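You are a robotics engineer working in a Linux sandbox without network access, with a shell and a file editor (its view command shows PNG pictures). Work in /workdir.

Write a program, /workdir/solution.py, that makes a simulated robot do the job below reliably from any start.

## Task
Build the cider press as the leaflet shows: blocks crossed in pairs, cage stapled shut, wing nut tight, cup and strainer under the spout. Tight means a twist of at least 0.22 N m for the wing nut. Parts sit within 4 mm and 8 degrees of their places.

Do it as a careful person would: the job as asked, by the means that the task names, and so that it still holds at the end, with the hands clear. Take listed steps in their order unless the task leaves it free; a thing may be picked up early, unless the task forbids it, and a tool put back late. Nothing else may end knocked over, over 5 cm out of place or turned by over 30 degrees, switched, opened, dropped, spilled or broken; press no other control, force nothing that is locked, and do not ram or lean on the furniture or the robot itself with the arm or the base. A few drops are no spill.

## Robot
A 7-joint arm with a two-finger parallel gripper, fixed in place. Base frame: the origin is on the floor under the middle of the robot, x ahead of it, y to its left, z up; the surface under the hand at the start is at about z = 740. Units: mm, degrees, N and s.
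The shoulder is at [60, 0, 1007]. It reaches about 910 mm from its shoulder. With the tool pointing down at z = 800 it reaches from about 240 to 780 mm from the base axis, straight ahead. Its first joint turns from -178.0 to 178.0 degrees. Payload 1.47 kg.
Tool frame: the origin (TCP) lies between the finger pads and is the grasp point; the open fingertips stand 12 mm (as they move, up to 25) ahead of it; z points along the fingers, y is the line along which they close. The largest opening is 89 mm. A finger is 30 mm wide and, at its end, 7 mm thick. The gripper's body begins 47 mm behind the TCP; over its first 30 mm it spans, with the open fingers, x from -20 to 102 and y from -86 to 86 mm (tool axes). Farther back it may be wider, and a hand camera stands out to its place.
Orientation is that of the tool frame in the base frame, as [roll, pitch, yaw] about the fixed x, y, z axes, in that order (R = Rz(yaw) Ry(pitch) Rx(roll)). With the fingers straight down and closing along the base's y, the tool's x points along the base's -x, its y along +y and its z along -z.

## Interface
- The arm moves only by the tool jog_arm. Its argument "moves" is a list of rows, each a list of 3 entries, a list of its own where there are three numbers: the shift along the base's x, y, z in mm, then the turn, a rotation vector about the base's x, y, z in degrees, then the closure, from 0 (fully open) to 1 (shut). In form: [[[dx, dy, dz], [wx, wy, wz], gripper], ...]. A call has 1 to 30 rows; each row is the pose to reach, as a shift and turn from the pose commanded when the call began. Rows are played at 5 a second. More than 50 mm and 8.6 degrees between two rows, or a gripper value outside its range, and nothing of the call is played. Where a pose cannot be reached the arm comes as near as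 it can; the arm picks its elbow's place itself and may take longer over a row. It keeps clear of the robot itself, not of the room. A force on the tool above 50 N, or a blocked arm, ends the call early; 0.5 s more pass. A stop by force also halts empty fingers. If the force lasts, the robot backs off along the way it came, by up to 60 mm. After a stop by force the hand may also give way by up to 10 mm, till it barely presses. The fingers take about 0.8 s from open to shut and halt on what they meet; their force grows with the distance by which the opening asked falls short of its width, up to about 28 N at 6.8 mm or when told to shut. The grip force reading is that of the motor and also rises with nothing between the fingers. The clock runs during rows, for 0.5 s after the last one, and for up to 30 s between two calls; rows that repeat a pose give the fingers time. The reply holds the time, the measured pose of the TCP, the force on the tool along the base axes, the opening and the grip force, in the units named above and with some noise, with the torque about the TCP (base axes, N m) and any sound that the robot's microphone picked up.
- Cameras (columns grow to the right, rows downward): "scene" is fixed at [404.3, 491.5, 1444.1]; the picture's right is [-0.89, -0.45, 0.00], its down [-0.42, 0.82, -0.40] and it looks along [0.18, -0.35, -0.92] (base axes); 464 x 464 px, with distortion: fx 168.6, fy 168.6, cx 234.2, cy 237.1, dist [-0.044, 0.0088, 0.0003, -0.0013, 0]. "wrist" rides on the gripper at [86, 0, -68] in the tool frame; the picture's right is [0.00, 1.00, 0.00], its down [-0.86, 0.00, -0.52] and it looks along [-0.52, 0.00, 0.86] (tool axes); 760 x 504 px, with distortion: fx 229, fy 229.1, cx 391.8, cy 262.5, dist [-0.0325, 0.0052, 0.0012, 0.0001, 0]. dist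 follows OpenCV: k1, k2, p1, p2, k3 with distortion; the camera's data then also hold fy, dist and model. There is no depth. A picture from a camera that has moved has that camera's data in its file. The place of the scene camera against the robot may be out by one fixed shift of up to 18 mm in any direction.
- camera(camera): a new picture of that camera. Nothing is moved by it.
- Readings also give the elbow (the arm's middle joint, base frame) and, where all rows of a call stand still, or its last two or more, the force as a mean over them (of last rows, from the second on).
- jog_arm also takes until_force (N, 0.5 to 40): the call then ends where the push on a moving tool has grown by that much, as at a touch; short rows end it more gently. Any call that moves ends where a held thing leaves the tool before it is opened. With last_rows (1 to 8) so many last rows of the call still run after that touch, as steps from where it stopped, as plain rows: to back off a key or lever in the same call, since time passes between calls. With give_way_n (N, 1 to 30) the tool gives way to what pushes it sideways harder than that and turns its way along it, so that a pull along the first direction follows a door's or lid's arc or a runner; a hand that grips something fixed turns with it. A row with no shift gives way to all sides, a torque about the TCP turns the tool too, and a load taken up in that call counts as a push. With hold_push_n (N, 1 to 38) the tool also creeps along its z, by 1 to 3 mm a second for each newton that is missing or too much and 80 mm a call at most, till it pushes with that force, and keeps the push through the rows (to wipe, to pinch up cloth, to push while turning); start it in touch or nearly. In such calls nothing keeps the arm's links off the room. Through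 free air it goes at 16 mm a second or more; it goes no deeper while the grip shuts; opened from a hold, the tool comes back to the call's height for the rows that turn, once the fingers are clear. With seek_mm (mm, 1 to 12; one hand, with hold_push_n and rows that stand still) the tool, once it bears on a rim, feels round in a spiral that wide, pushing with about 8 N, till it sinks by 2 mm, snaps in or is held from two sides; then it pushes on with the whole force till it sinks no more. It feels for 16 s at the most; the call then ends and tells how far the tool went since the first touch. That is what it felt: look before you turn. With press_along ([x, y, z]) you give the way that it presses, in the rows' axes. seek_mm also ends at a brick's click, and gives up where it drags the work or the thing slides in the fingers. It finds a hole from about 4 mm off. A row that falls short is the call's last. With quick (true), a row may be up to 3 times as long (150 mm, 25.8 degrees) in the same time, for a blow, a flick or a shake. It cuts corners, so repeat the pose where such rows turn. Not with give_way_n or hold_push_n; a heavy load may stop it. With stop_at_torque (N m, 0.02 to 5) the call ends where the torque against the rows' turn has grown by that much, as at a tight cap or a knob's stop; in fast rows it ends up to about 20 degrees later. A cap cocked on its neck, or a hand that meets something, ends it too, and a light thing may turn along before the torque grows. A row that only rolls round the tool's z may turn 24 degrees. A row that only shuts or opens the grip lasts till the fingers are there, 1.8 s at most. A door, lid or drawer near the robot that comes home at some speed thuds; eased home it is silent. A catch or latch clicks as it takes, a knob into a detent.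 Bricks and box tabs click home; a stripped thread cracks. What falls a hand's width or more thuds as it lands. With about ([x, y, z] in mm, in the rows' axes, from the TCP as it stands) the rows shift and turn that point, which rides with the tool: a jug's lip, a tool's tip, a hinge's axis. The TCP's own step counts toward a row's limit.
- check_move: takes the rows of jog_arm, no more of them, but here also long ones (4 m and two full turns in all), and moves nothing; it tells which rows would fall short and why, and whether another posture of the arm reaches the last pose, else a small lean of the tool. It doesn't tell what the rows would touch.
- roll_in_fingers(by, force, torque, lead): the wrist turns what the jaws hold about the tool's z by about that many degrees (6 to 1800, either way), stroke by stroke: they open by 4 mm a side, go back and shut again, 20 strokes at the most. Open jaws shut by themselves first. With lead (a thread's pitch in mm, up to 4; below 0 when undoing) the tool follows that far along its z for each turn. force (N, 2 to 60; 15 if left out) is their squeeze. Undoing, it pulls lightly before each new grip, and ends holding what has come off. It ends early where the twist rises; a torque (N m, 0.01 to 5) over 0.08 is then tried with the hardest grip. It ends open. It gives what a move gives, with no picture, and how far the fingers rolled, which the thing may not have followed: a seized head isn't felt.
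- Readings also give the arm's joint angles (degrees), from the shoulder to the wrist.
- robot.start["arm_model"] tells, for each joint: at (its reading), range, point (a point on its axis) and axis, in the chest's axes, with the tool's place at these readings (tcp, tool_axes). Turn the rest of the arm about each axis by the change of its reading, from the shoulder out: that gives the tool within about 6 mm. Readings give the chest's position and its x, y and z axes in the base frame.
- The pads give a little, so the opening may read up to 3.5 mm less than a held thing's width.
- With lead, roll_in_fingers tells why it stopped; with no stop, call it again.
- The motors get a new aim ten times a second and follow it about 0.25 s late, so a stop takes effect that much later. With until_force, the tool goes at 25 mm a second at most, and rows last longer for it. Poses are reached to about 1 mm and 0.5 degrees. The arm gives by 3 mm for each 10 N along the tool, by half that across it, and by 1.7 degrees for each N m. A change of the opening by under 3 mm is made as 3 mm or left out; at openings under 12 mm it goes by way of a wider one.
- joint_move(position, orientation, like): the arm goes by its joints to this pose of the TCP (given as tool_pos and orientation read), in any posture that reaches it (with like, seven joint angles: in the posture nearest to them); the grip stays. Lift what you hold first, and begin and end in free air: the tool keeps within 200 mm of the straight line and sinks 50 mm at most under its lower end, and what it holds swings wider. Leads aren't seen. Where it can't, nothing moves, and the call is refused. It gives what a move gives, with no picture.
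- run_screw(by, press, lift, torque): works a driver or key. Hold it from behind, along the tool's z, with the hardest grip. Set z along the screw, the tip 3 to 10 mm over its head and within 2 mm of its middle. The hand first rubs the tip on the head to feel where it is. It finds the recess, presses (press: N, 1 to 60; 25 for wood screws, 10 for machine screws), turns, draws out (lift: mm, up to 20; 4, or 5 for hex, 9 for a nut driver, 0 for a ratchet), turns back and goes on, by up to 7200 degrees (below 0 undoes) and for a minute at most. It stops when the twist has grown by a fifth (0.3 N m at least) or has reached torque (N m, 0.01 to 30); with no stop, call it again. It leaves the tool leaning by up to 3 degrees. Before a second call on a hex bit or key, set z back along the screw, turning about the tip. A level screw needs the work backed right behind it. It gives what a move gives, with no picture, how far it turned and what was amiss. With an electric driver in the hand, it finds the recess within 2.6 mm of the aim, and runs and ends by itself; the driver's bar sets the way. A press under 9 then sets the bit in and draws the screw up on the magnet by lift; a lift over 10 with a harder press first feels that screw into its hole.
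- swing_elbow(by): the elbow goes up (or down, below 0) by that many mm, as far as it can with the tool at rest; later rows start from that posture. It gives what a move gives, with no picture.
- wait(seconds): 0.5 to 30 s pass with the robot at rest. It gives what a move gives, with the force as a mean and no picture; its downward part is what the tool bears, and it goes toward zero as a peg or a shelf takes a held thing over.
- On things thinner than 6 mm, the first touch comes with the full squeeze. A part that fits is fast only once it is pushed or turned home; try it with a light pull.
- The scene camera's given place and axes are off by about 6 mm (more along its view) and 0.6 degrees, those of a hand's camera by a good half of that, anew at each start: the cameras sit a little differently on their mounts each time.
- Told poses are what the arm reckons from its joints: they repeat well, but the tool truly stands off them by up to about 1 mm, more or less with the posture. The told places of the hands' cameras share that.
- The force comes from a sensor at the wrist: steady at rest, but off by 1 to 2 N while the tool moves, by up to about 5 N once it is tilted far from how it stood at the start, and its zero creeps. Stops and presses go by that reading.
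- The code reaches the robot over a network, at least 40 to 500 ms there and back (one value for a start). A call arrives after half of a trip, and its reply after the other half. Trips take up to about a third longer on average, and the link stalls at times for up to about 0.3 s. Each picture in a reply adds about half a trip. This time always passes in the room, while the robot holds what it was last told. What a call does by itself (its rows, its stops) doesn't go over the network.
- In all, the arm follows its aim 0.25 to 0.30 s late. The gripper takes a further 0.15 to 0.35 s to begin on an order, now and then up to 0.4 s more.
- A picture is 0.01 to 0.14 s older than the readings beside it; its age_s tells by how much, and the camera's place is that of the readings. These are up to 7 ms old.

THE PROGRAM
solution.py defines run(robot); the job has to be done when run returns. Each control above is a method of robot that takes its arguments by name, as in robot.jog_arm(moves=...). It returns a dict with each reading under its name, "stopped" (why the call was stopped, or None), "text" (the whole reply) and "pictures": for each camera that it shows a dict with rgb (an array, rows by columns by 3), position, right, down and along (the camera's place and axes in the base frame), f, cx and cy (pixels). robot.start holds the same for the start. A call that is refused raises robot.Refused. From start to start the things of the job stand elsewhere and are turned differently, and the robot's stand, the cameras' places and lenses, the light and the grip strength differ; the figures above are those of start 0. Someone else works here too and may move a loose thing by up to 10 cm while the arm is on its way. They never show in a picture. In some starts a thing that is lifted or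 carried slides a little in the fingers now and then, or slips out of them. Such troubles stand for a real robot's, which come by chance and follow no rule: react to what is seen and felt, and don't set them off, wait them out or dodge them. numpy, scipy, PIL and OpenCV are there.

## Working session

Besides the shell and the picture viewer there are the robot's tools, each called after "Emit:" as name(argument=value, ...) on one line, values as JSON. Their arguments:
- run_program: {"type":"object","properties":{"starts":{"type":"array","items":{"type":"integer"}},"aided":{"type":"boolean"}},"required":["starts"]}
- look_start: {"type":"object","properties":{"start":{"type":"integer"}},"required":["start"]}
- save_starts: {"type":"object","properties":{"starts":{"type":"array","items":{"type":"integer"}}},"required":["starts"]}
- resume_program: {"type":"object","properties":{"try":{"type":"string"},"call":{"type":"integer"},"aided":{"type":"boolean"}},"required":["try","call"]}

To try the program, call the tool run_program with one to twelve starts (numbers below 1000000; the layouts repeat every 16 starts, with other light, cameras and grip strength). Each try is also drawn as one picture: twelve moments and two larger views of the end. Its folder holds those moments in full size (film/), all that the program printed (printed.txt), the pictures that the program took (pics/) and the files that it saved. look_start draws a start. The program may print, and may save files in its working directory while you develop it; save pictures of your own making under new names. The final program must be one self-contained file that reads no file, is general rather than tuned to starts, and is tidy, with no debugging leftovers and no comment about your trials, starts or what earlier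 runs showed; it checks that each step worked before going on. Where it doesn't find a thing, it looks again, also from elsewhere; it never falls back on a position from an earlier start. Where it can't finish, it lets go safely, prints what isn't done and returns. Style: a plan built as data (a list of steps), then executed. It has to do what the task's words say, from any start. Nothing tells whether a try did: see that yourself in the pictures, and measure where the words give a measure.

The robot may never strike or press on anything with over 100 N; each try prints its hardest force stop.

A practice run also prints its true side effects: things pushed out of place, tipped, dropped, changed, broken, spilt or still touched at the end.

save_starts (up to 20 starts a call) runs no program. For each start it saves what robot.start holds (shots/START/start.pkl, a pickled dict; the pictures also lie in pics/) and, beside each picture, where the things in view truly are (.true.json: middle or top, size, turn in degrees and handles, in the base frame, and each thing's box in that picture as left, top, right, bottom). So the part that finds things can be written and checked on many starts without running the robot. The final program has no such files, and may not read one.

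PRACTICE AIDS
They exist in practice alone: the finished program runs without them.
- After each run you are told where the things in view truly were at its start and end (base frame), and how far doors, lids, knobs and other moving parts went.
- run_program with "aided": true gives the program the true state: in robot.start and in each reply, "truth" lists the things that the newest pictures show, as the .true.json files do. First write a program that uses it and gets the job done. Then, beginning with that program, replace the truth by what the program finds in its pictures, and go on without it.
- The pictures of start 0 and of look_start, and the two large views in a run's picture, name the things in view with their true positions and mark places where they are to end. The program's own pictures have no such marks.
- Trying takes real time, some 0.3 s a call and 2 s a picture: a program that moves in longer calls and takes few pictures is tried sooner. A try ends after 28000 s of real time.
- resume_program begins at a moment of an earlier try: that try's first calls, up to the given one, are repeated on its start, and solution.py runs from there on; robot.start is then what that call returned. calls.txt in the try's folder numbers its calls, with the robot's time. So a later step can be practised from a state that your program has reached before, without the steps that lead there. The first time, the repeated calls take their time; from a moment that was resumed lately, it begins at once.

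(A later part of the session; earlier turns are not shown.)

View /workdir/runs/018_start38/film.png

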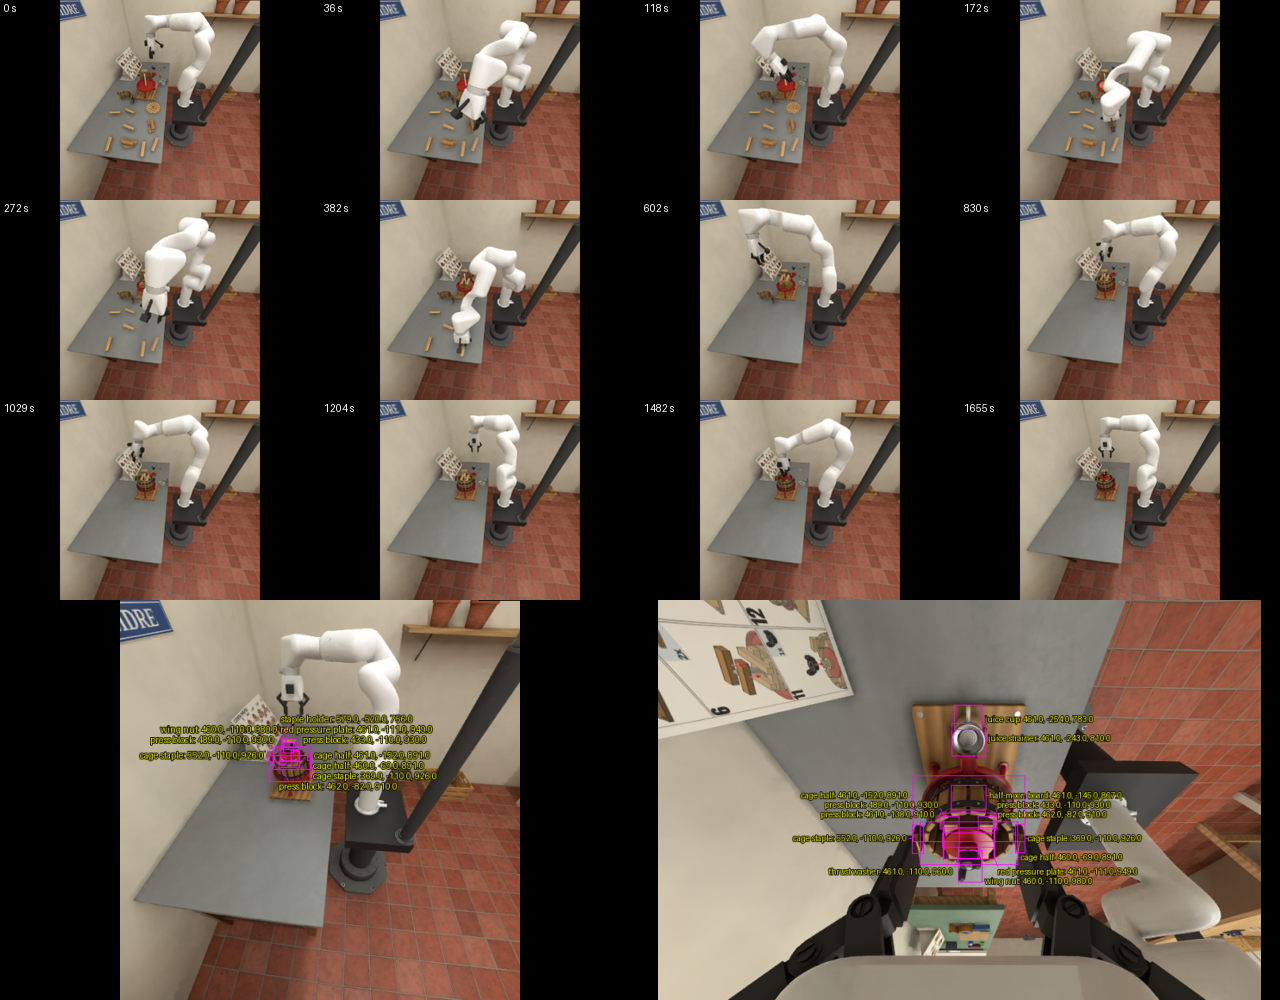

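```bash
cd /workdir && cp -r src src_018 && grep -v -E "locate|held|jog_arm \{'(until_force|stop_at)|lowered" runs/018_start38/log.txt | cut -c1-190 | head -230
```

```text
[0] STEP look round t=0 real=0
[12]  survey
[28] press [ 458.4 -111.   740. ] -89.94 mount [ 0.2 -1.3  0.2] [-0.3  0.  -0.1] offset [-0.9  0.1  0.6] missing []
[28] STEP drain disc t=44 real=120
[30]  take drain disc [354.4  99.1 740.1] -90 lean 41 -> 41 skew 0 w 27.6 cost 1.9 
[38] SETBACK in grasp : it slipped out of the fingers
[38]  LOSE drain disc [360.9  99.9 826.6] t=97
[46]   found drain disc [354.4  98.1 752.3] stance 0 up [ 0.  0. 10.] 
[46]  take drain disc [354.4  98.1 740.3] 0 lean 37 -> 37 skew 0 w 27.6 cost 2.7 
[54]   gap 26.1 of 27.6
[54]   route 19 [101, 143, 173, 245, 306, 308, 308]
[56]    swing_elbow {'by': 60} [ 457.5  -57.1 1046.9] F [ 0.3  0.1 -0.8] gap 26.1 
[58]    swing_elbow {'by': 60} [ 459.6 -115.4 1047.4] F [ 0.3  0.4 -0.9] gap 26.1 
[58]   skim True q [-12.    1.3 -21.9 105.8  30.1  95.2  52.6]
[68]   placed off [ 0.  -0.7  0.3] [ 0.1  0.  -0.3]
[68] STEP half-moon board 1 t=162 real=287
[70]  take half-moon board [364.1 293.2 739.7] -163 lean 12 -> 12 skew 0 w 19.2 cost 2.9 
[78]   gap 20.1 of 19.2
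[78]   route 21 [86, 83, 84, 84, 146, 219, 309]
[80]    swing_elbow {'by': 60} [437.9  47.1 927.3] F [ 0.2  0.  -0.5] gap 20.1 
[82]    swing_elbow {'by': 60} [ 486.1  -72.3 1047.3] F [ 0.1  0.2 -0.6] gap 20.1 
[82]   skim True q [ 16.9   1.1 -25.7 100.9  -1.5  90.   -9.1]
[92]   placed off [-0.1 -0.3 -0.1] [-0.1  0.2  0.3]
[92] STEP half-moon board 2 t=210 real=360
[94]  take half-moon board [485.4 416.5 739.4] 85 lean 12 -> 12 skew 0 w 19.2 cost 3.0 
[102]   gap 20.1 of 19.2
[102]   route 34 [86, 85, 87, 88, 88, 161, 161, 181, 247, 312, 311, 310]
[104]    swing_elbow {'by': 60} [631.2 203.7 870.3] F [ 0.1 -0.1 -0.6] gap 20.1 
[106]    swing_elbow {'by': 60} [ 545.2  -97.5 1051.1] F [ 0.  -0.1 -0.4] gap 20.1 
[108]    swing_elbow {'by': 60} [ 486.7 -148.  1049.1] F [ 0.1 -0.2 -0.4] gap 20.1 
[108]   skim True q [ 23.1   5.7 -42.4  96.8  -0.5  90.1 -19.9]
[118]   placed off [ 1.  -0.4  0.4] [-0.   0.1 -0.5]
[118] STEP block 1 t=264 real=454
[120]  take block [288.4 434.1 739.6] 75 lean -12 -> -12 skew 0 w 22 cost 1.5 
[128]   gap 21.9 of 22
[128]   route 32 [75, 75, 78, 79, 81, 81, 152, 152, 174, 264, 298]
[130]    swing_elbow {'by': 60} [508.5 249.7 820.8] F [ 0.  -0.2 -0.2] gap 21.9 
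[132]    swing_elbow {'by': 60} [ 500.4  -56.6 1037.9] F [ 0.3 -0.4 -0.2] gap 21.9 
[134]    swing_elbow {'by': 60} [ 488.8  -76.7 1037.8] F [ 0.2 -0.4 -0.3] gap 21.9 
[134]   skim True q [ 43.2 -13.2 -42.5 115.9 -22.   75.4  96.9]
[144]   placed off [-0.2  0.6  0.1] [ 0.  -0.  -0.1]
[144] STEP block 2 t=315 real=543
[146]  take block [565.9 168.  739.5] -17 lean 12 -> 12 skew 0 w 22 cost 1.8 
[154]   gap 21.9 of 22
[154]   route 24 [94, 144, 144, 120, 169, 173, 208, 298]
[157]    swing_elbow {'by': 60} [ 432.2  -77.4 1036.5] F [ 0.4 -0.2 -0.2] gap 21.9 
[157]   skim True q [ 11.1 -20.8 -13.4 126.3 -17.3  74.7 -86.9]
[167]   placed off [-0.2  0.4  0.3] [ 0. -0.  0.]
[167] STEP block 3 t=362 real=616
[169]  take block [367.6 474.2 739.8] -87 lean -12 -> -12 skew 0 w 22 cost 1.3 
[177]   gap 21.9 of 22
[177]   route 26 [75, 73, 73, 73, 73, 77, 162, 243, 298]
[180]    swing_elbow {'by': 60} [ 427.5  -81.3 1037.6] F [ 1.  -0.1  0. ] gap 21.9 
[180]   skim True q [  7.5 -31.1 -17.5 136.   -8.4  62.2  -5.7]
[190]   placed off [ 0.4 -0.   0.1] [0.  0.  0.4]
[190] STEP block 4 t=408 real=692
[192]  take block [522.6 325.5 739.7] -15 lean -12 -> -12 skew 0 w 22 cost 1.3 
[200]   gap 21.9 of 22
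[200]   route 23 [75, 74, 87, 148, 148, 224, 299, 299]
[201] SETBACK in skim : it slipped out of the fingers
[201]  LOSE block [485.4 124.3 889. ] t=433
[209]   found block [525.3 166.8 749.7] stance 0 up [-0. -0. 10.] 
[209]  take block [525.3 166.8 739.7] 167 lean -12 -> -12 skew 0 w 22 cost 1.3 
[217]   gap 21.9 of 22
[217]   route 17 [95, 145, 146, 212, 299, 299]
[219]    swing_elbow {'by': 60} [ 427.1  -99.9 1038.3] F [ 0.9 -0.4  0.2] gap 21.9 
[221]    swing_elbow {'by': 60} [ 427.6 -138.7 1037.5] F [ 1.  -0.2  0.1] gap 21.9 
[221]   skim True q [ -1.5 -27.2 -18.  133.3  -5.1  61.2 -16.4]
[231]   placed off [ 0.6 -0.1  0.4] [-0.   0.  -0.1]
[231] STEP block 5 t=499 real=833
[233]  take block [697.1 197.8 739.5] 8 lean -12 -> -12 skew 0 w 22 cost 1.3 
[241]   gap 21.9 of 22
[241]   route 19 [75, 117, 148, 148, 234, 299, 298]
[243]    swing_elbow {'by': 60} [ 499.6  -35.  1034. ] F [ 0.8 -0.5  0. ] gap 21.9 
[245]    swing_elbow {'by': 60} [ 433.1  -77.8 1037.8] F [ 1.1 -0.3 -0.2] gap 21.9 
[245]   skim True q [ 11.4 -21.  -13.7 126.3 -17.6  74.6  93.4]
[254]   placed off [0.  0.2 0. ] [0.  0.  0.2]
[254] STEP block 6 t=541 real=899
[256]  take block [626.5 470.  740.1] -82 lean -12 -> -12 skew 0 w 22 cost 1.4 
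[264]   gap 21.9 of 22
[264]   route 36 [75, 77, 80, 83, 84, 85, 85, 155, 155, 153, 221, 298]
[266]    swing_elbow {'by': 60} [708.7 226.1 823.9] F [ 1.2 -0.4  0.1] gap 21.9 
[268]    swing_elbow {'by': 60} [576.  -18.6 930. ] F [ 1.2 -0.5  0. ] gap 21.9 
[270]    swing_elbow {'by': 60} [ 487.7  -77.5 1037.1] F [ 1.2 -0.4  0. ] gap 21.9 
[270]   skim True q [ 22.2 -10.7 -24.  116.6 -17.4  73.6  93.7]
[279]   placed off [ 0.2 -0.   0.4] [0.  0.  0.3]
[279] STEP cage half 1 t=593 real=976
[281]  take cage half [639.9  53.5 739.8] -109 lean 0 -> 0 skew 0 w 11.4 cost 4.9 
[289]   gap 10.5 of 11.4
[289]   route 32 [140, 137, 137, 137, 137, 137, 137, 194, 284, 314, 314]
[292]    swing_elbow {'by': 60} [ 503.3   40.3 1053.7] F [ 1.1 -0.5 -1.4] gap 10.5 
[294]    swing_elbow {'by': 60} [ 459.8   38.8 1053.6] F [ 1.  -0.1 -1.3] gap 10.5 
[294]   skim True q [ 26.  -16.  -17.8 118.3  -5.   76.9   9.8]
[304]   placed off [0.1 0.  0.5] [ 0.  -0.2 -0.2]
[304] STEP cage half 2 t=650 real=1069
[306]  take cage half [ 508.9 -310.9  740.2] -91 lean 0 -> 0 skew 0 w 11.4 cost 3.0 
[314]   gap 10.5 of 11.4
[314]   route 8 [140, 199, 233]
[315]   skim True q [-33.8   1.3   0.9 114.4  -0.3  64.2 -33.1]
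[324]   placed off [ 0.8 -0.4  0.3] [-0.1 -0.3  0.3]
[324] STEP staple 1 t=692 real=1137
[328]  take staple [ 346.8 -443.4  740. ] 124 lean -55 -> 35 skew 0 w 35 cost 4.6 
[336]   gap 36.0 of 35
[336]   route 20 [73, 78, 86, 90, 91, 101, 98]
[338]    swing_elbow {'by': 60} [ 544.2 -449.6  841.4] F [ 1.  -0.3 -0.2] gap 36.0 
[340]    swing_elbow {'by': 60} [ 581.3 -521.1  835.6] F [ 1.1 -0.2  0.1] gap 36.0 
[340]   skim True q [-64.   49.7  19.7  78.4  23.   33.9 109.5]
[349]   placed off [-1.5 -0.3 -0.5] [-0.  -0.   0.2]
[349]  take staple [ 606.8 -520.7  781.3] 90 lean 12 -> 12 skew 0 w 35 cost 1.1 
[357]   gap 36.0 of 35
[357]   route 34 [108, 108, 107, 98, 98, 97, 97, 98, 143, 233, 273, 273]
[359] SETBACK in skim : it slipped out of the fingers
[359]  LOSE staple [ 584.1 -152.  1006.1] t=771
[367]   found staple [ 518.5 -272.5  762.3] stance 0 up [ 0. -0. 10.] 
[371]   found staple [ 519.2 -271.4  762.3] stance 0 up [ 0. -0. 10.] 
[371]  take staple [ 521.5 -258.8  756.3] 170 lean 20 -> 20 skew 0 w 35 cost 0.8 RELAY
[379]   gap 36.0 of 35
[379]   route 35 [108, 143, 71, 83, 72, 72, 72, 72, 71, 71, 71, 74]
[380] SETBACK in skim : it slipped out of the fingers
[380]  LOSE staple [ 519.8 -261.3  835.9] t=823
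[388]   found staple [ 518.3 -287.6  762.3] stance 0 up [-0. -0. 10.] 
[392]   found staple [ 518.1 -287.3  762.3] stance 0 up [-0. -0. 10.] 
[392]  take staple [ 518.8 -274.6  756.3] 177 lean 10 -> 10 skew 0 w 35 cost 0.1 RELAY
[400]   gap 36.0 of 35
[400]   route 34 [89, 70, 70, 70, 70, 70, 70, 70, 70, 70, 70, 73]
[401] SETBACK in skim : it slipped out of the fingers
[401]  LOSE staple [ 632.2 -197.9  810.3] t=877
[409]   found staple [ 594.7 -240.4  746.3] stance 0 up [ 0. -0. 10.] 
[413]  take staple [ 305.4 -686.   740.1] -131 lean -45 -> 45 skew 0 w 35 cost 7.6 
[421]   gap 36.0 of 35
[421]   route 29 [75, 76, 79, 79, 82, 84, 86, 97, 96, 95]
[423]    swing_elbow {'by': 60} [ 381.5 -510.4  823.7] F [ 1.3 -0.4  0.1] gap 36.0 
[424]   skim True q [-55.7  47.7   5.8  80.8  57.7  36.5  83.3]
[433]   placed off [ 1.4 -0.8 -0.5] [-0.   0.   0.3]
[433]  take staple [ 609.4 -521.2  781.1] 90 lean -24 -> -24 skew 0 w 35 cost 1.2 
[441]   gap 36.0 of 35
[441]   route 20 [109, 109, 98, 98, 163, 247, 274]
[443]   skim True q [-22.1 -10.2   7.3 128.5  12.3  39.  -23.5]
[452]   placed off [-1.1  0.6 -0.2] [-0.   0.   0.7]
[452] STEP staple 2 t=985 real=1624
[456]   found staple [ 595.1 -240.1  746.3] stance 0 up [ 0.  0. 10.] 
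[456]  take staple [ 591.9 -227.7  740.3] -166 lean 12 -> 12 skew 0 w 42.6 cost 7.9 RELAY
[464] SETBACK in grasp : it slipped out of the fingers
[464]  LOSE staple [ 595.9 -239.1  813.8] t=1022
[472]   found staple [ 598.  -239.8  747. ] stance 0 up [ 0.  0. 10.] 
[476]   found staple [ 598.1 -239.8  747. ] stance 0 up [ 0.  0. 10.] 
[476]  take staple [ 594.6 -227.5  741. ] -164 lean 6 -> 6 skew 0 w 42.6 cost 7.2 RELAY
[484]   gap 42.9 of 42.6
[484]   route 28 [73, 68, 68, 68, 68, 68, 68, 68, 68, 71]
[486]    swing_elbow {'by': 60} [675.5  48.7 807.9] F [0.8 0.1 0.1] gap 42.9 
[488]    swing_elbow {'by': 60} [511.1 261.4 810.8] F [0.8 0.1 0.1] gap 42.9 
[488]   skim True q [ 26.1  22.1   6.1 115.7 -12.   43.  -79.4]
[497]   placed off [ 1.7 -0.7 -0. ] [ 0.  -0.   0.1]
[501]   found staple [510.3 260.7 745.6] stance 0 up [-0.  0. 10.] 
[501]  take staple [499.3 254.1 739.6] -59 lean -55 -> 35 skew 0 w 35 cost 3.5 
[509]   gap 36.0 of 35
[509]   route 40 [73, 72, 74, 117, 191, 233, 236, 232, 185, 157, 91, 90, 99, 97]
[511]    swing_elbow {'by': 60} [618.3 -24.3 964.9] F [1.4 0.1 0.2] gap 36.0 
[513]    swing_elbow {'by': 60} [ 623.8 -320.9  836.4] F [ 1.3 -0.1  0.3] gap 36.0 
[514]   skim True q [-43.2  49.1 -10.7  75.3  52.5  43.9  95.8]
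[523]   placed off [-1.4 -0.6 -0.5] [-0.  -0.  -0.1]
[523]  take staple [ 606.7 -521.4  781.2] 90 lean 12 -> 12 skew 0 w 35 cost 4.0 
[531]   gap 36.0 of 35
[531]   NO ROUTE
[543]   placed off [-0.2 -0.2 -0.4] [0.  0.  0.8]
[543] STEP pressure plate t=1197 real=1970
[545]  take pressure plate [ 445.7 -480.1  740. ] -90 lean 0 -> 0 skew 0 w 31.4 cost 0.0 
[553]   gap 31.5 of 31.4
[553]   route 18 [85, 74, 130, 220, 270, 300]
[555]   skim True q [-26.9 -12.9  10.4 118.3   2.4  74.2  72.8]
[564]   placed off [ 0.2 -0.7  0.2] [0.1 0.  0.4]
[564] STEP washer t=1237 real=2037
[566]  take washer [ 364.6 -617.4  748.3] -90 lean 0 -> 0 skew 0 w 35.2 cost 0.0 
[574]   gap 35.7 of 35.2
[574]   route 25 [74, 79, 66, 66, 66, 152, 242, 292, 292]
[575] SETBACK in skim : it slipped out of the fingers
[575]  LOSE washer [ 445.8 -406.7  807.1] t=1265
[583]   found washer [ 434.2 -456.4  742.5] stance 0 up [ 0.  0. 10.] 
[583]  take washer [ 434.2 -456.4  740. ] 0 lean 0 -> 0 skew 0 w 35.2 cost 5.0 
[591]   gap 36.0 of 35.2
[591]   route 18 [71, 68, 124, 214, 251, 293]
[593]   skim True q [-18.  -12.4   2.3 119.2   0.5  73.   74.1]
[602]   placed off [0.8 0.1 0.1] [ 0.  -0.   0.1]
[602] STEP wing nut t=1319 real=2158
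[604]  take wing nut [ 466.9 -629.9  740.1] -25 lean -12 -> -12 skew 0 w 29.6 cost 0.6 
[612]   gap 30.0 of 29.6
[612]   route 25 [75, 83, 83, 78, 94, 184, 249, 298, 298]
[614]   skim True q [-20.9 -14.9  10.8 121.8  -9.7  71.   82.3]
[632]   placed off [0.2 0.9 0.2] [-0.  -0.  -0.3]
[632] STEP wing nut tight t=1377 real=2260
[718]   wring True idle -0.03 twist 0.37
[722] STEP cup t=1567 real=2660
[724]  take cup [ 292.7 -273.5  740.6] 0 lean 12 -> 12 skew 0 w 54 cost 0.2 
[732]   gap 54.0 of 54
[732]   route 18 [102, 99, 100, 100, 100, 189]
[734]   skim True q [-35.1  10.9  -4.  109.1  10.8  68.   46.2]
[744]   placed off [0.6 0.2 0.1] [0.1 0.1 0.3]
[744] STEP strainer t=1615 real=2746
[746]  take strainer [ 262.9 -351.1  740.5] -90 lean 12 -> 12 skew 0 w 58 cost 0.2 
[754]   gap 57.3 of 58
[754]   route 11 [73, 70, 111, 153]
[755]   skim True q [-44.4  13.3   6.2 111.9   9.1  62.7  46.9]
[764]   placed off [ 0.3 -0.9 -0.3] [-0.   0.  -0.3]
[764] END real=2812
```

```bash
cd /workdir && cat dev/t_end.py; ls runs/018_start30 | grep -v -E "^f[0-9]|^k[0-9]|^state"; for s in 26 28 30; do echo == $s; grep -E "SETBACK|REFUSED|NO ROUTE|LOSE|found|survey|RELAY|SLID|update|press \[|skim False|wring|make room|END|Trace" runs/018_start$s/log.txt | cut -c1-200; done
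```

```text
import sys; sys.path.insert(0,'/workdir/dev')
from util import *
S=load_src(); np.set_printoptions(precision=1,suppress=True,linewidth=200)
for run in sorted(os.path.basename(d) for d in glob.glob('/workdir/runs/%s_*'%sys.argv[1])):
    sc=run_scene(S,run,st=pickle.load(open(f'/workdir/runs/{run}/state_end.pkl','rb'))); P=S.inverse(sc.things[0].pose)
    o=[]
    for t in sc.of(S.CAGE):
        if t.built: p=P@t.pose; o.append('%s %.1f'%(p[:2,3],(S.yaw_of(p)+90)%180-90))
    for t in sc.of(S.STAPLE):
        if t.built: o.append(str(S.apply(P@t.pose@S.LYING,(0,0,0))-(0,0,189.3)))
    print(run,sc.things[0].pose[:2,3],*o)
calls.txt
film
film.png
log.txt
pics
printed.txt
solution.py
== 26
[12]  survey
[28] press [410.9 140.8 739.8] -90.01 mount [ 3.4  3.4 -2.8] [-0.  -0.2  0.3] offset [0.7 1.3 0.5] missing []
[197]  take block [660.9 525.6 739.7] -61 lean -36 -> -36 skew -42 w 22 cost 7.0 RELAY
[348]  take staple [ 525.4 -397.6  740.3] 47 lean 0 -> 0 skew 0 w 35 cost 0.0 RELAY
[574]   wring True idle -0.01 twist 0.39
[626] END real=2420
== 28
[7] REFUSED joint_move it found no way there; nothing moved
[9] REFUSED joint_move it found no way there; nothing moved
[11] REFUSED joint_move it found no way there; nothing moved
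[13] SETBACK in travel : the arm finds no way there
[17]  survey
[33] press [473.2 316.7 739.9] -44.95 mount [ 1.2  2.  -3.2] [0.1 0.3 0.1] offset [-0.5 -1.3  0.6] missing []
[263]  take cage half [552.1 501.9 740. ] -58 lean -24 -> -24 skew 0 w 11.4 cost 8.1 RELAY
[350]  take staple [628.4 369.3 740. ] -121 lean 6 -> 6 skew 0 w 42.6 cost 8.9 RELAY
[358]   NO ROUTE
[576]   wring True idle 0.00 twist 0.42
[624] END real=2029
== 30
[12]  survey
[28]  survey
[44] press [409.1 -61.2 739.6] -90.01 mount [ 3.4 -0.6  2.3] [ 0.2 -0.  -0. ] offset [-0.5 -0.5  0.8] missing []
[128] SETBACK in skim : it slipped out of the fingers
[128]  LOSE block [578.8 249.8 816.4] t=279
[136]   found block [525.5 266.6 750.5] stance 2 up [-0. 10. -0.] 
[136]  take block [519.3 274.4 750.5] 39 lean 0 -> 0 skew 0 w 20 cost 0.0 RELAY
[141] SETBACK in take : the block isn't where it was seen
[149]   found block [484.7 330.4 749.7] stance 0 up [ 0. -0. 10.] 
[230] SETBACK in skim : it slipped out of the fingers
[230]  LOSE block [473.4 377.1 812.6] t=502
[238]   found block [459.9 392.4 750.7] stance 2 up [-0. 10.  0.] 
[238]  take block [449.9 392.5 750.7] 90 lean -45 -> 45 skew 0 w 20 cost 5.9 RELAY
[247] SETBACK in grasp : the grip on the block failed
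[250]   found block [459.9 392.6 750.8] stance 0 up [-0. -0. 10.] 
[367]  take staple [ 535.1 -555.6  740.2] -2 lean -10 -> -10 skew 0 w 35 cost 0.1 RELAY
[410]    held staple [2.9 0.4 3.5] [-1.4 -2.8  1.5] SLID
[412]    held staple [4.9 0.5 1.9] [-1.6  0.2  1.4] SLID
[412] SETBACK in carry : the staple has slid too far in the fingers
[422]  LOSE staple [532.4 221.6 836.7] t=915
[430]   found staple [527.1 219.5 746. ] stance 0 up [-0.  0. 10.] 
[434]   found staple [527.9 219.7 746. ] stance 0 up [-0.  0. 10.] 
[434]  take staple [515.1 220.2 740. ] -92 lean 0 -> 0 skew 0 w 35 cost 0.0 RELAY
[442] SETBACK in grasp : it slipped out of the fingers
[442]  LOSE staple [513.4 220.3 811.9] t=960
[450]   found staple [520.3 224.  746.2] stance 0 up [ 0.  0. 10.] 
[454]   found staple [520.8 224.5 746.2] stance 0 up [ 0.  0. 10.] 
[696]   wring True idle -0.01 twist 0.40
[702]  take cup [245.5 -80.9 740.2] -166 lean -48 -> -48 skew 0 w 54 cost 6.6 RELAY
[766] END real=2732
```

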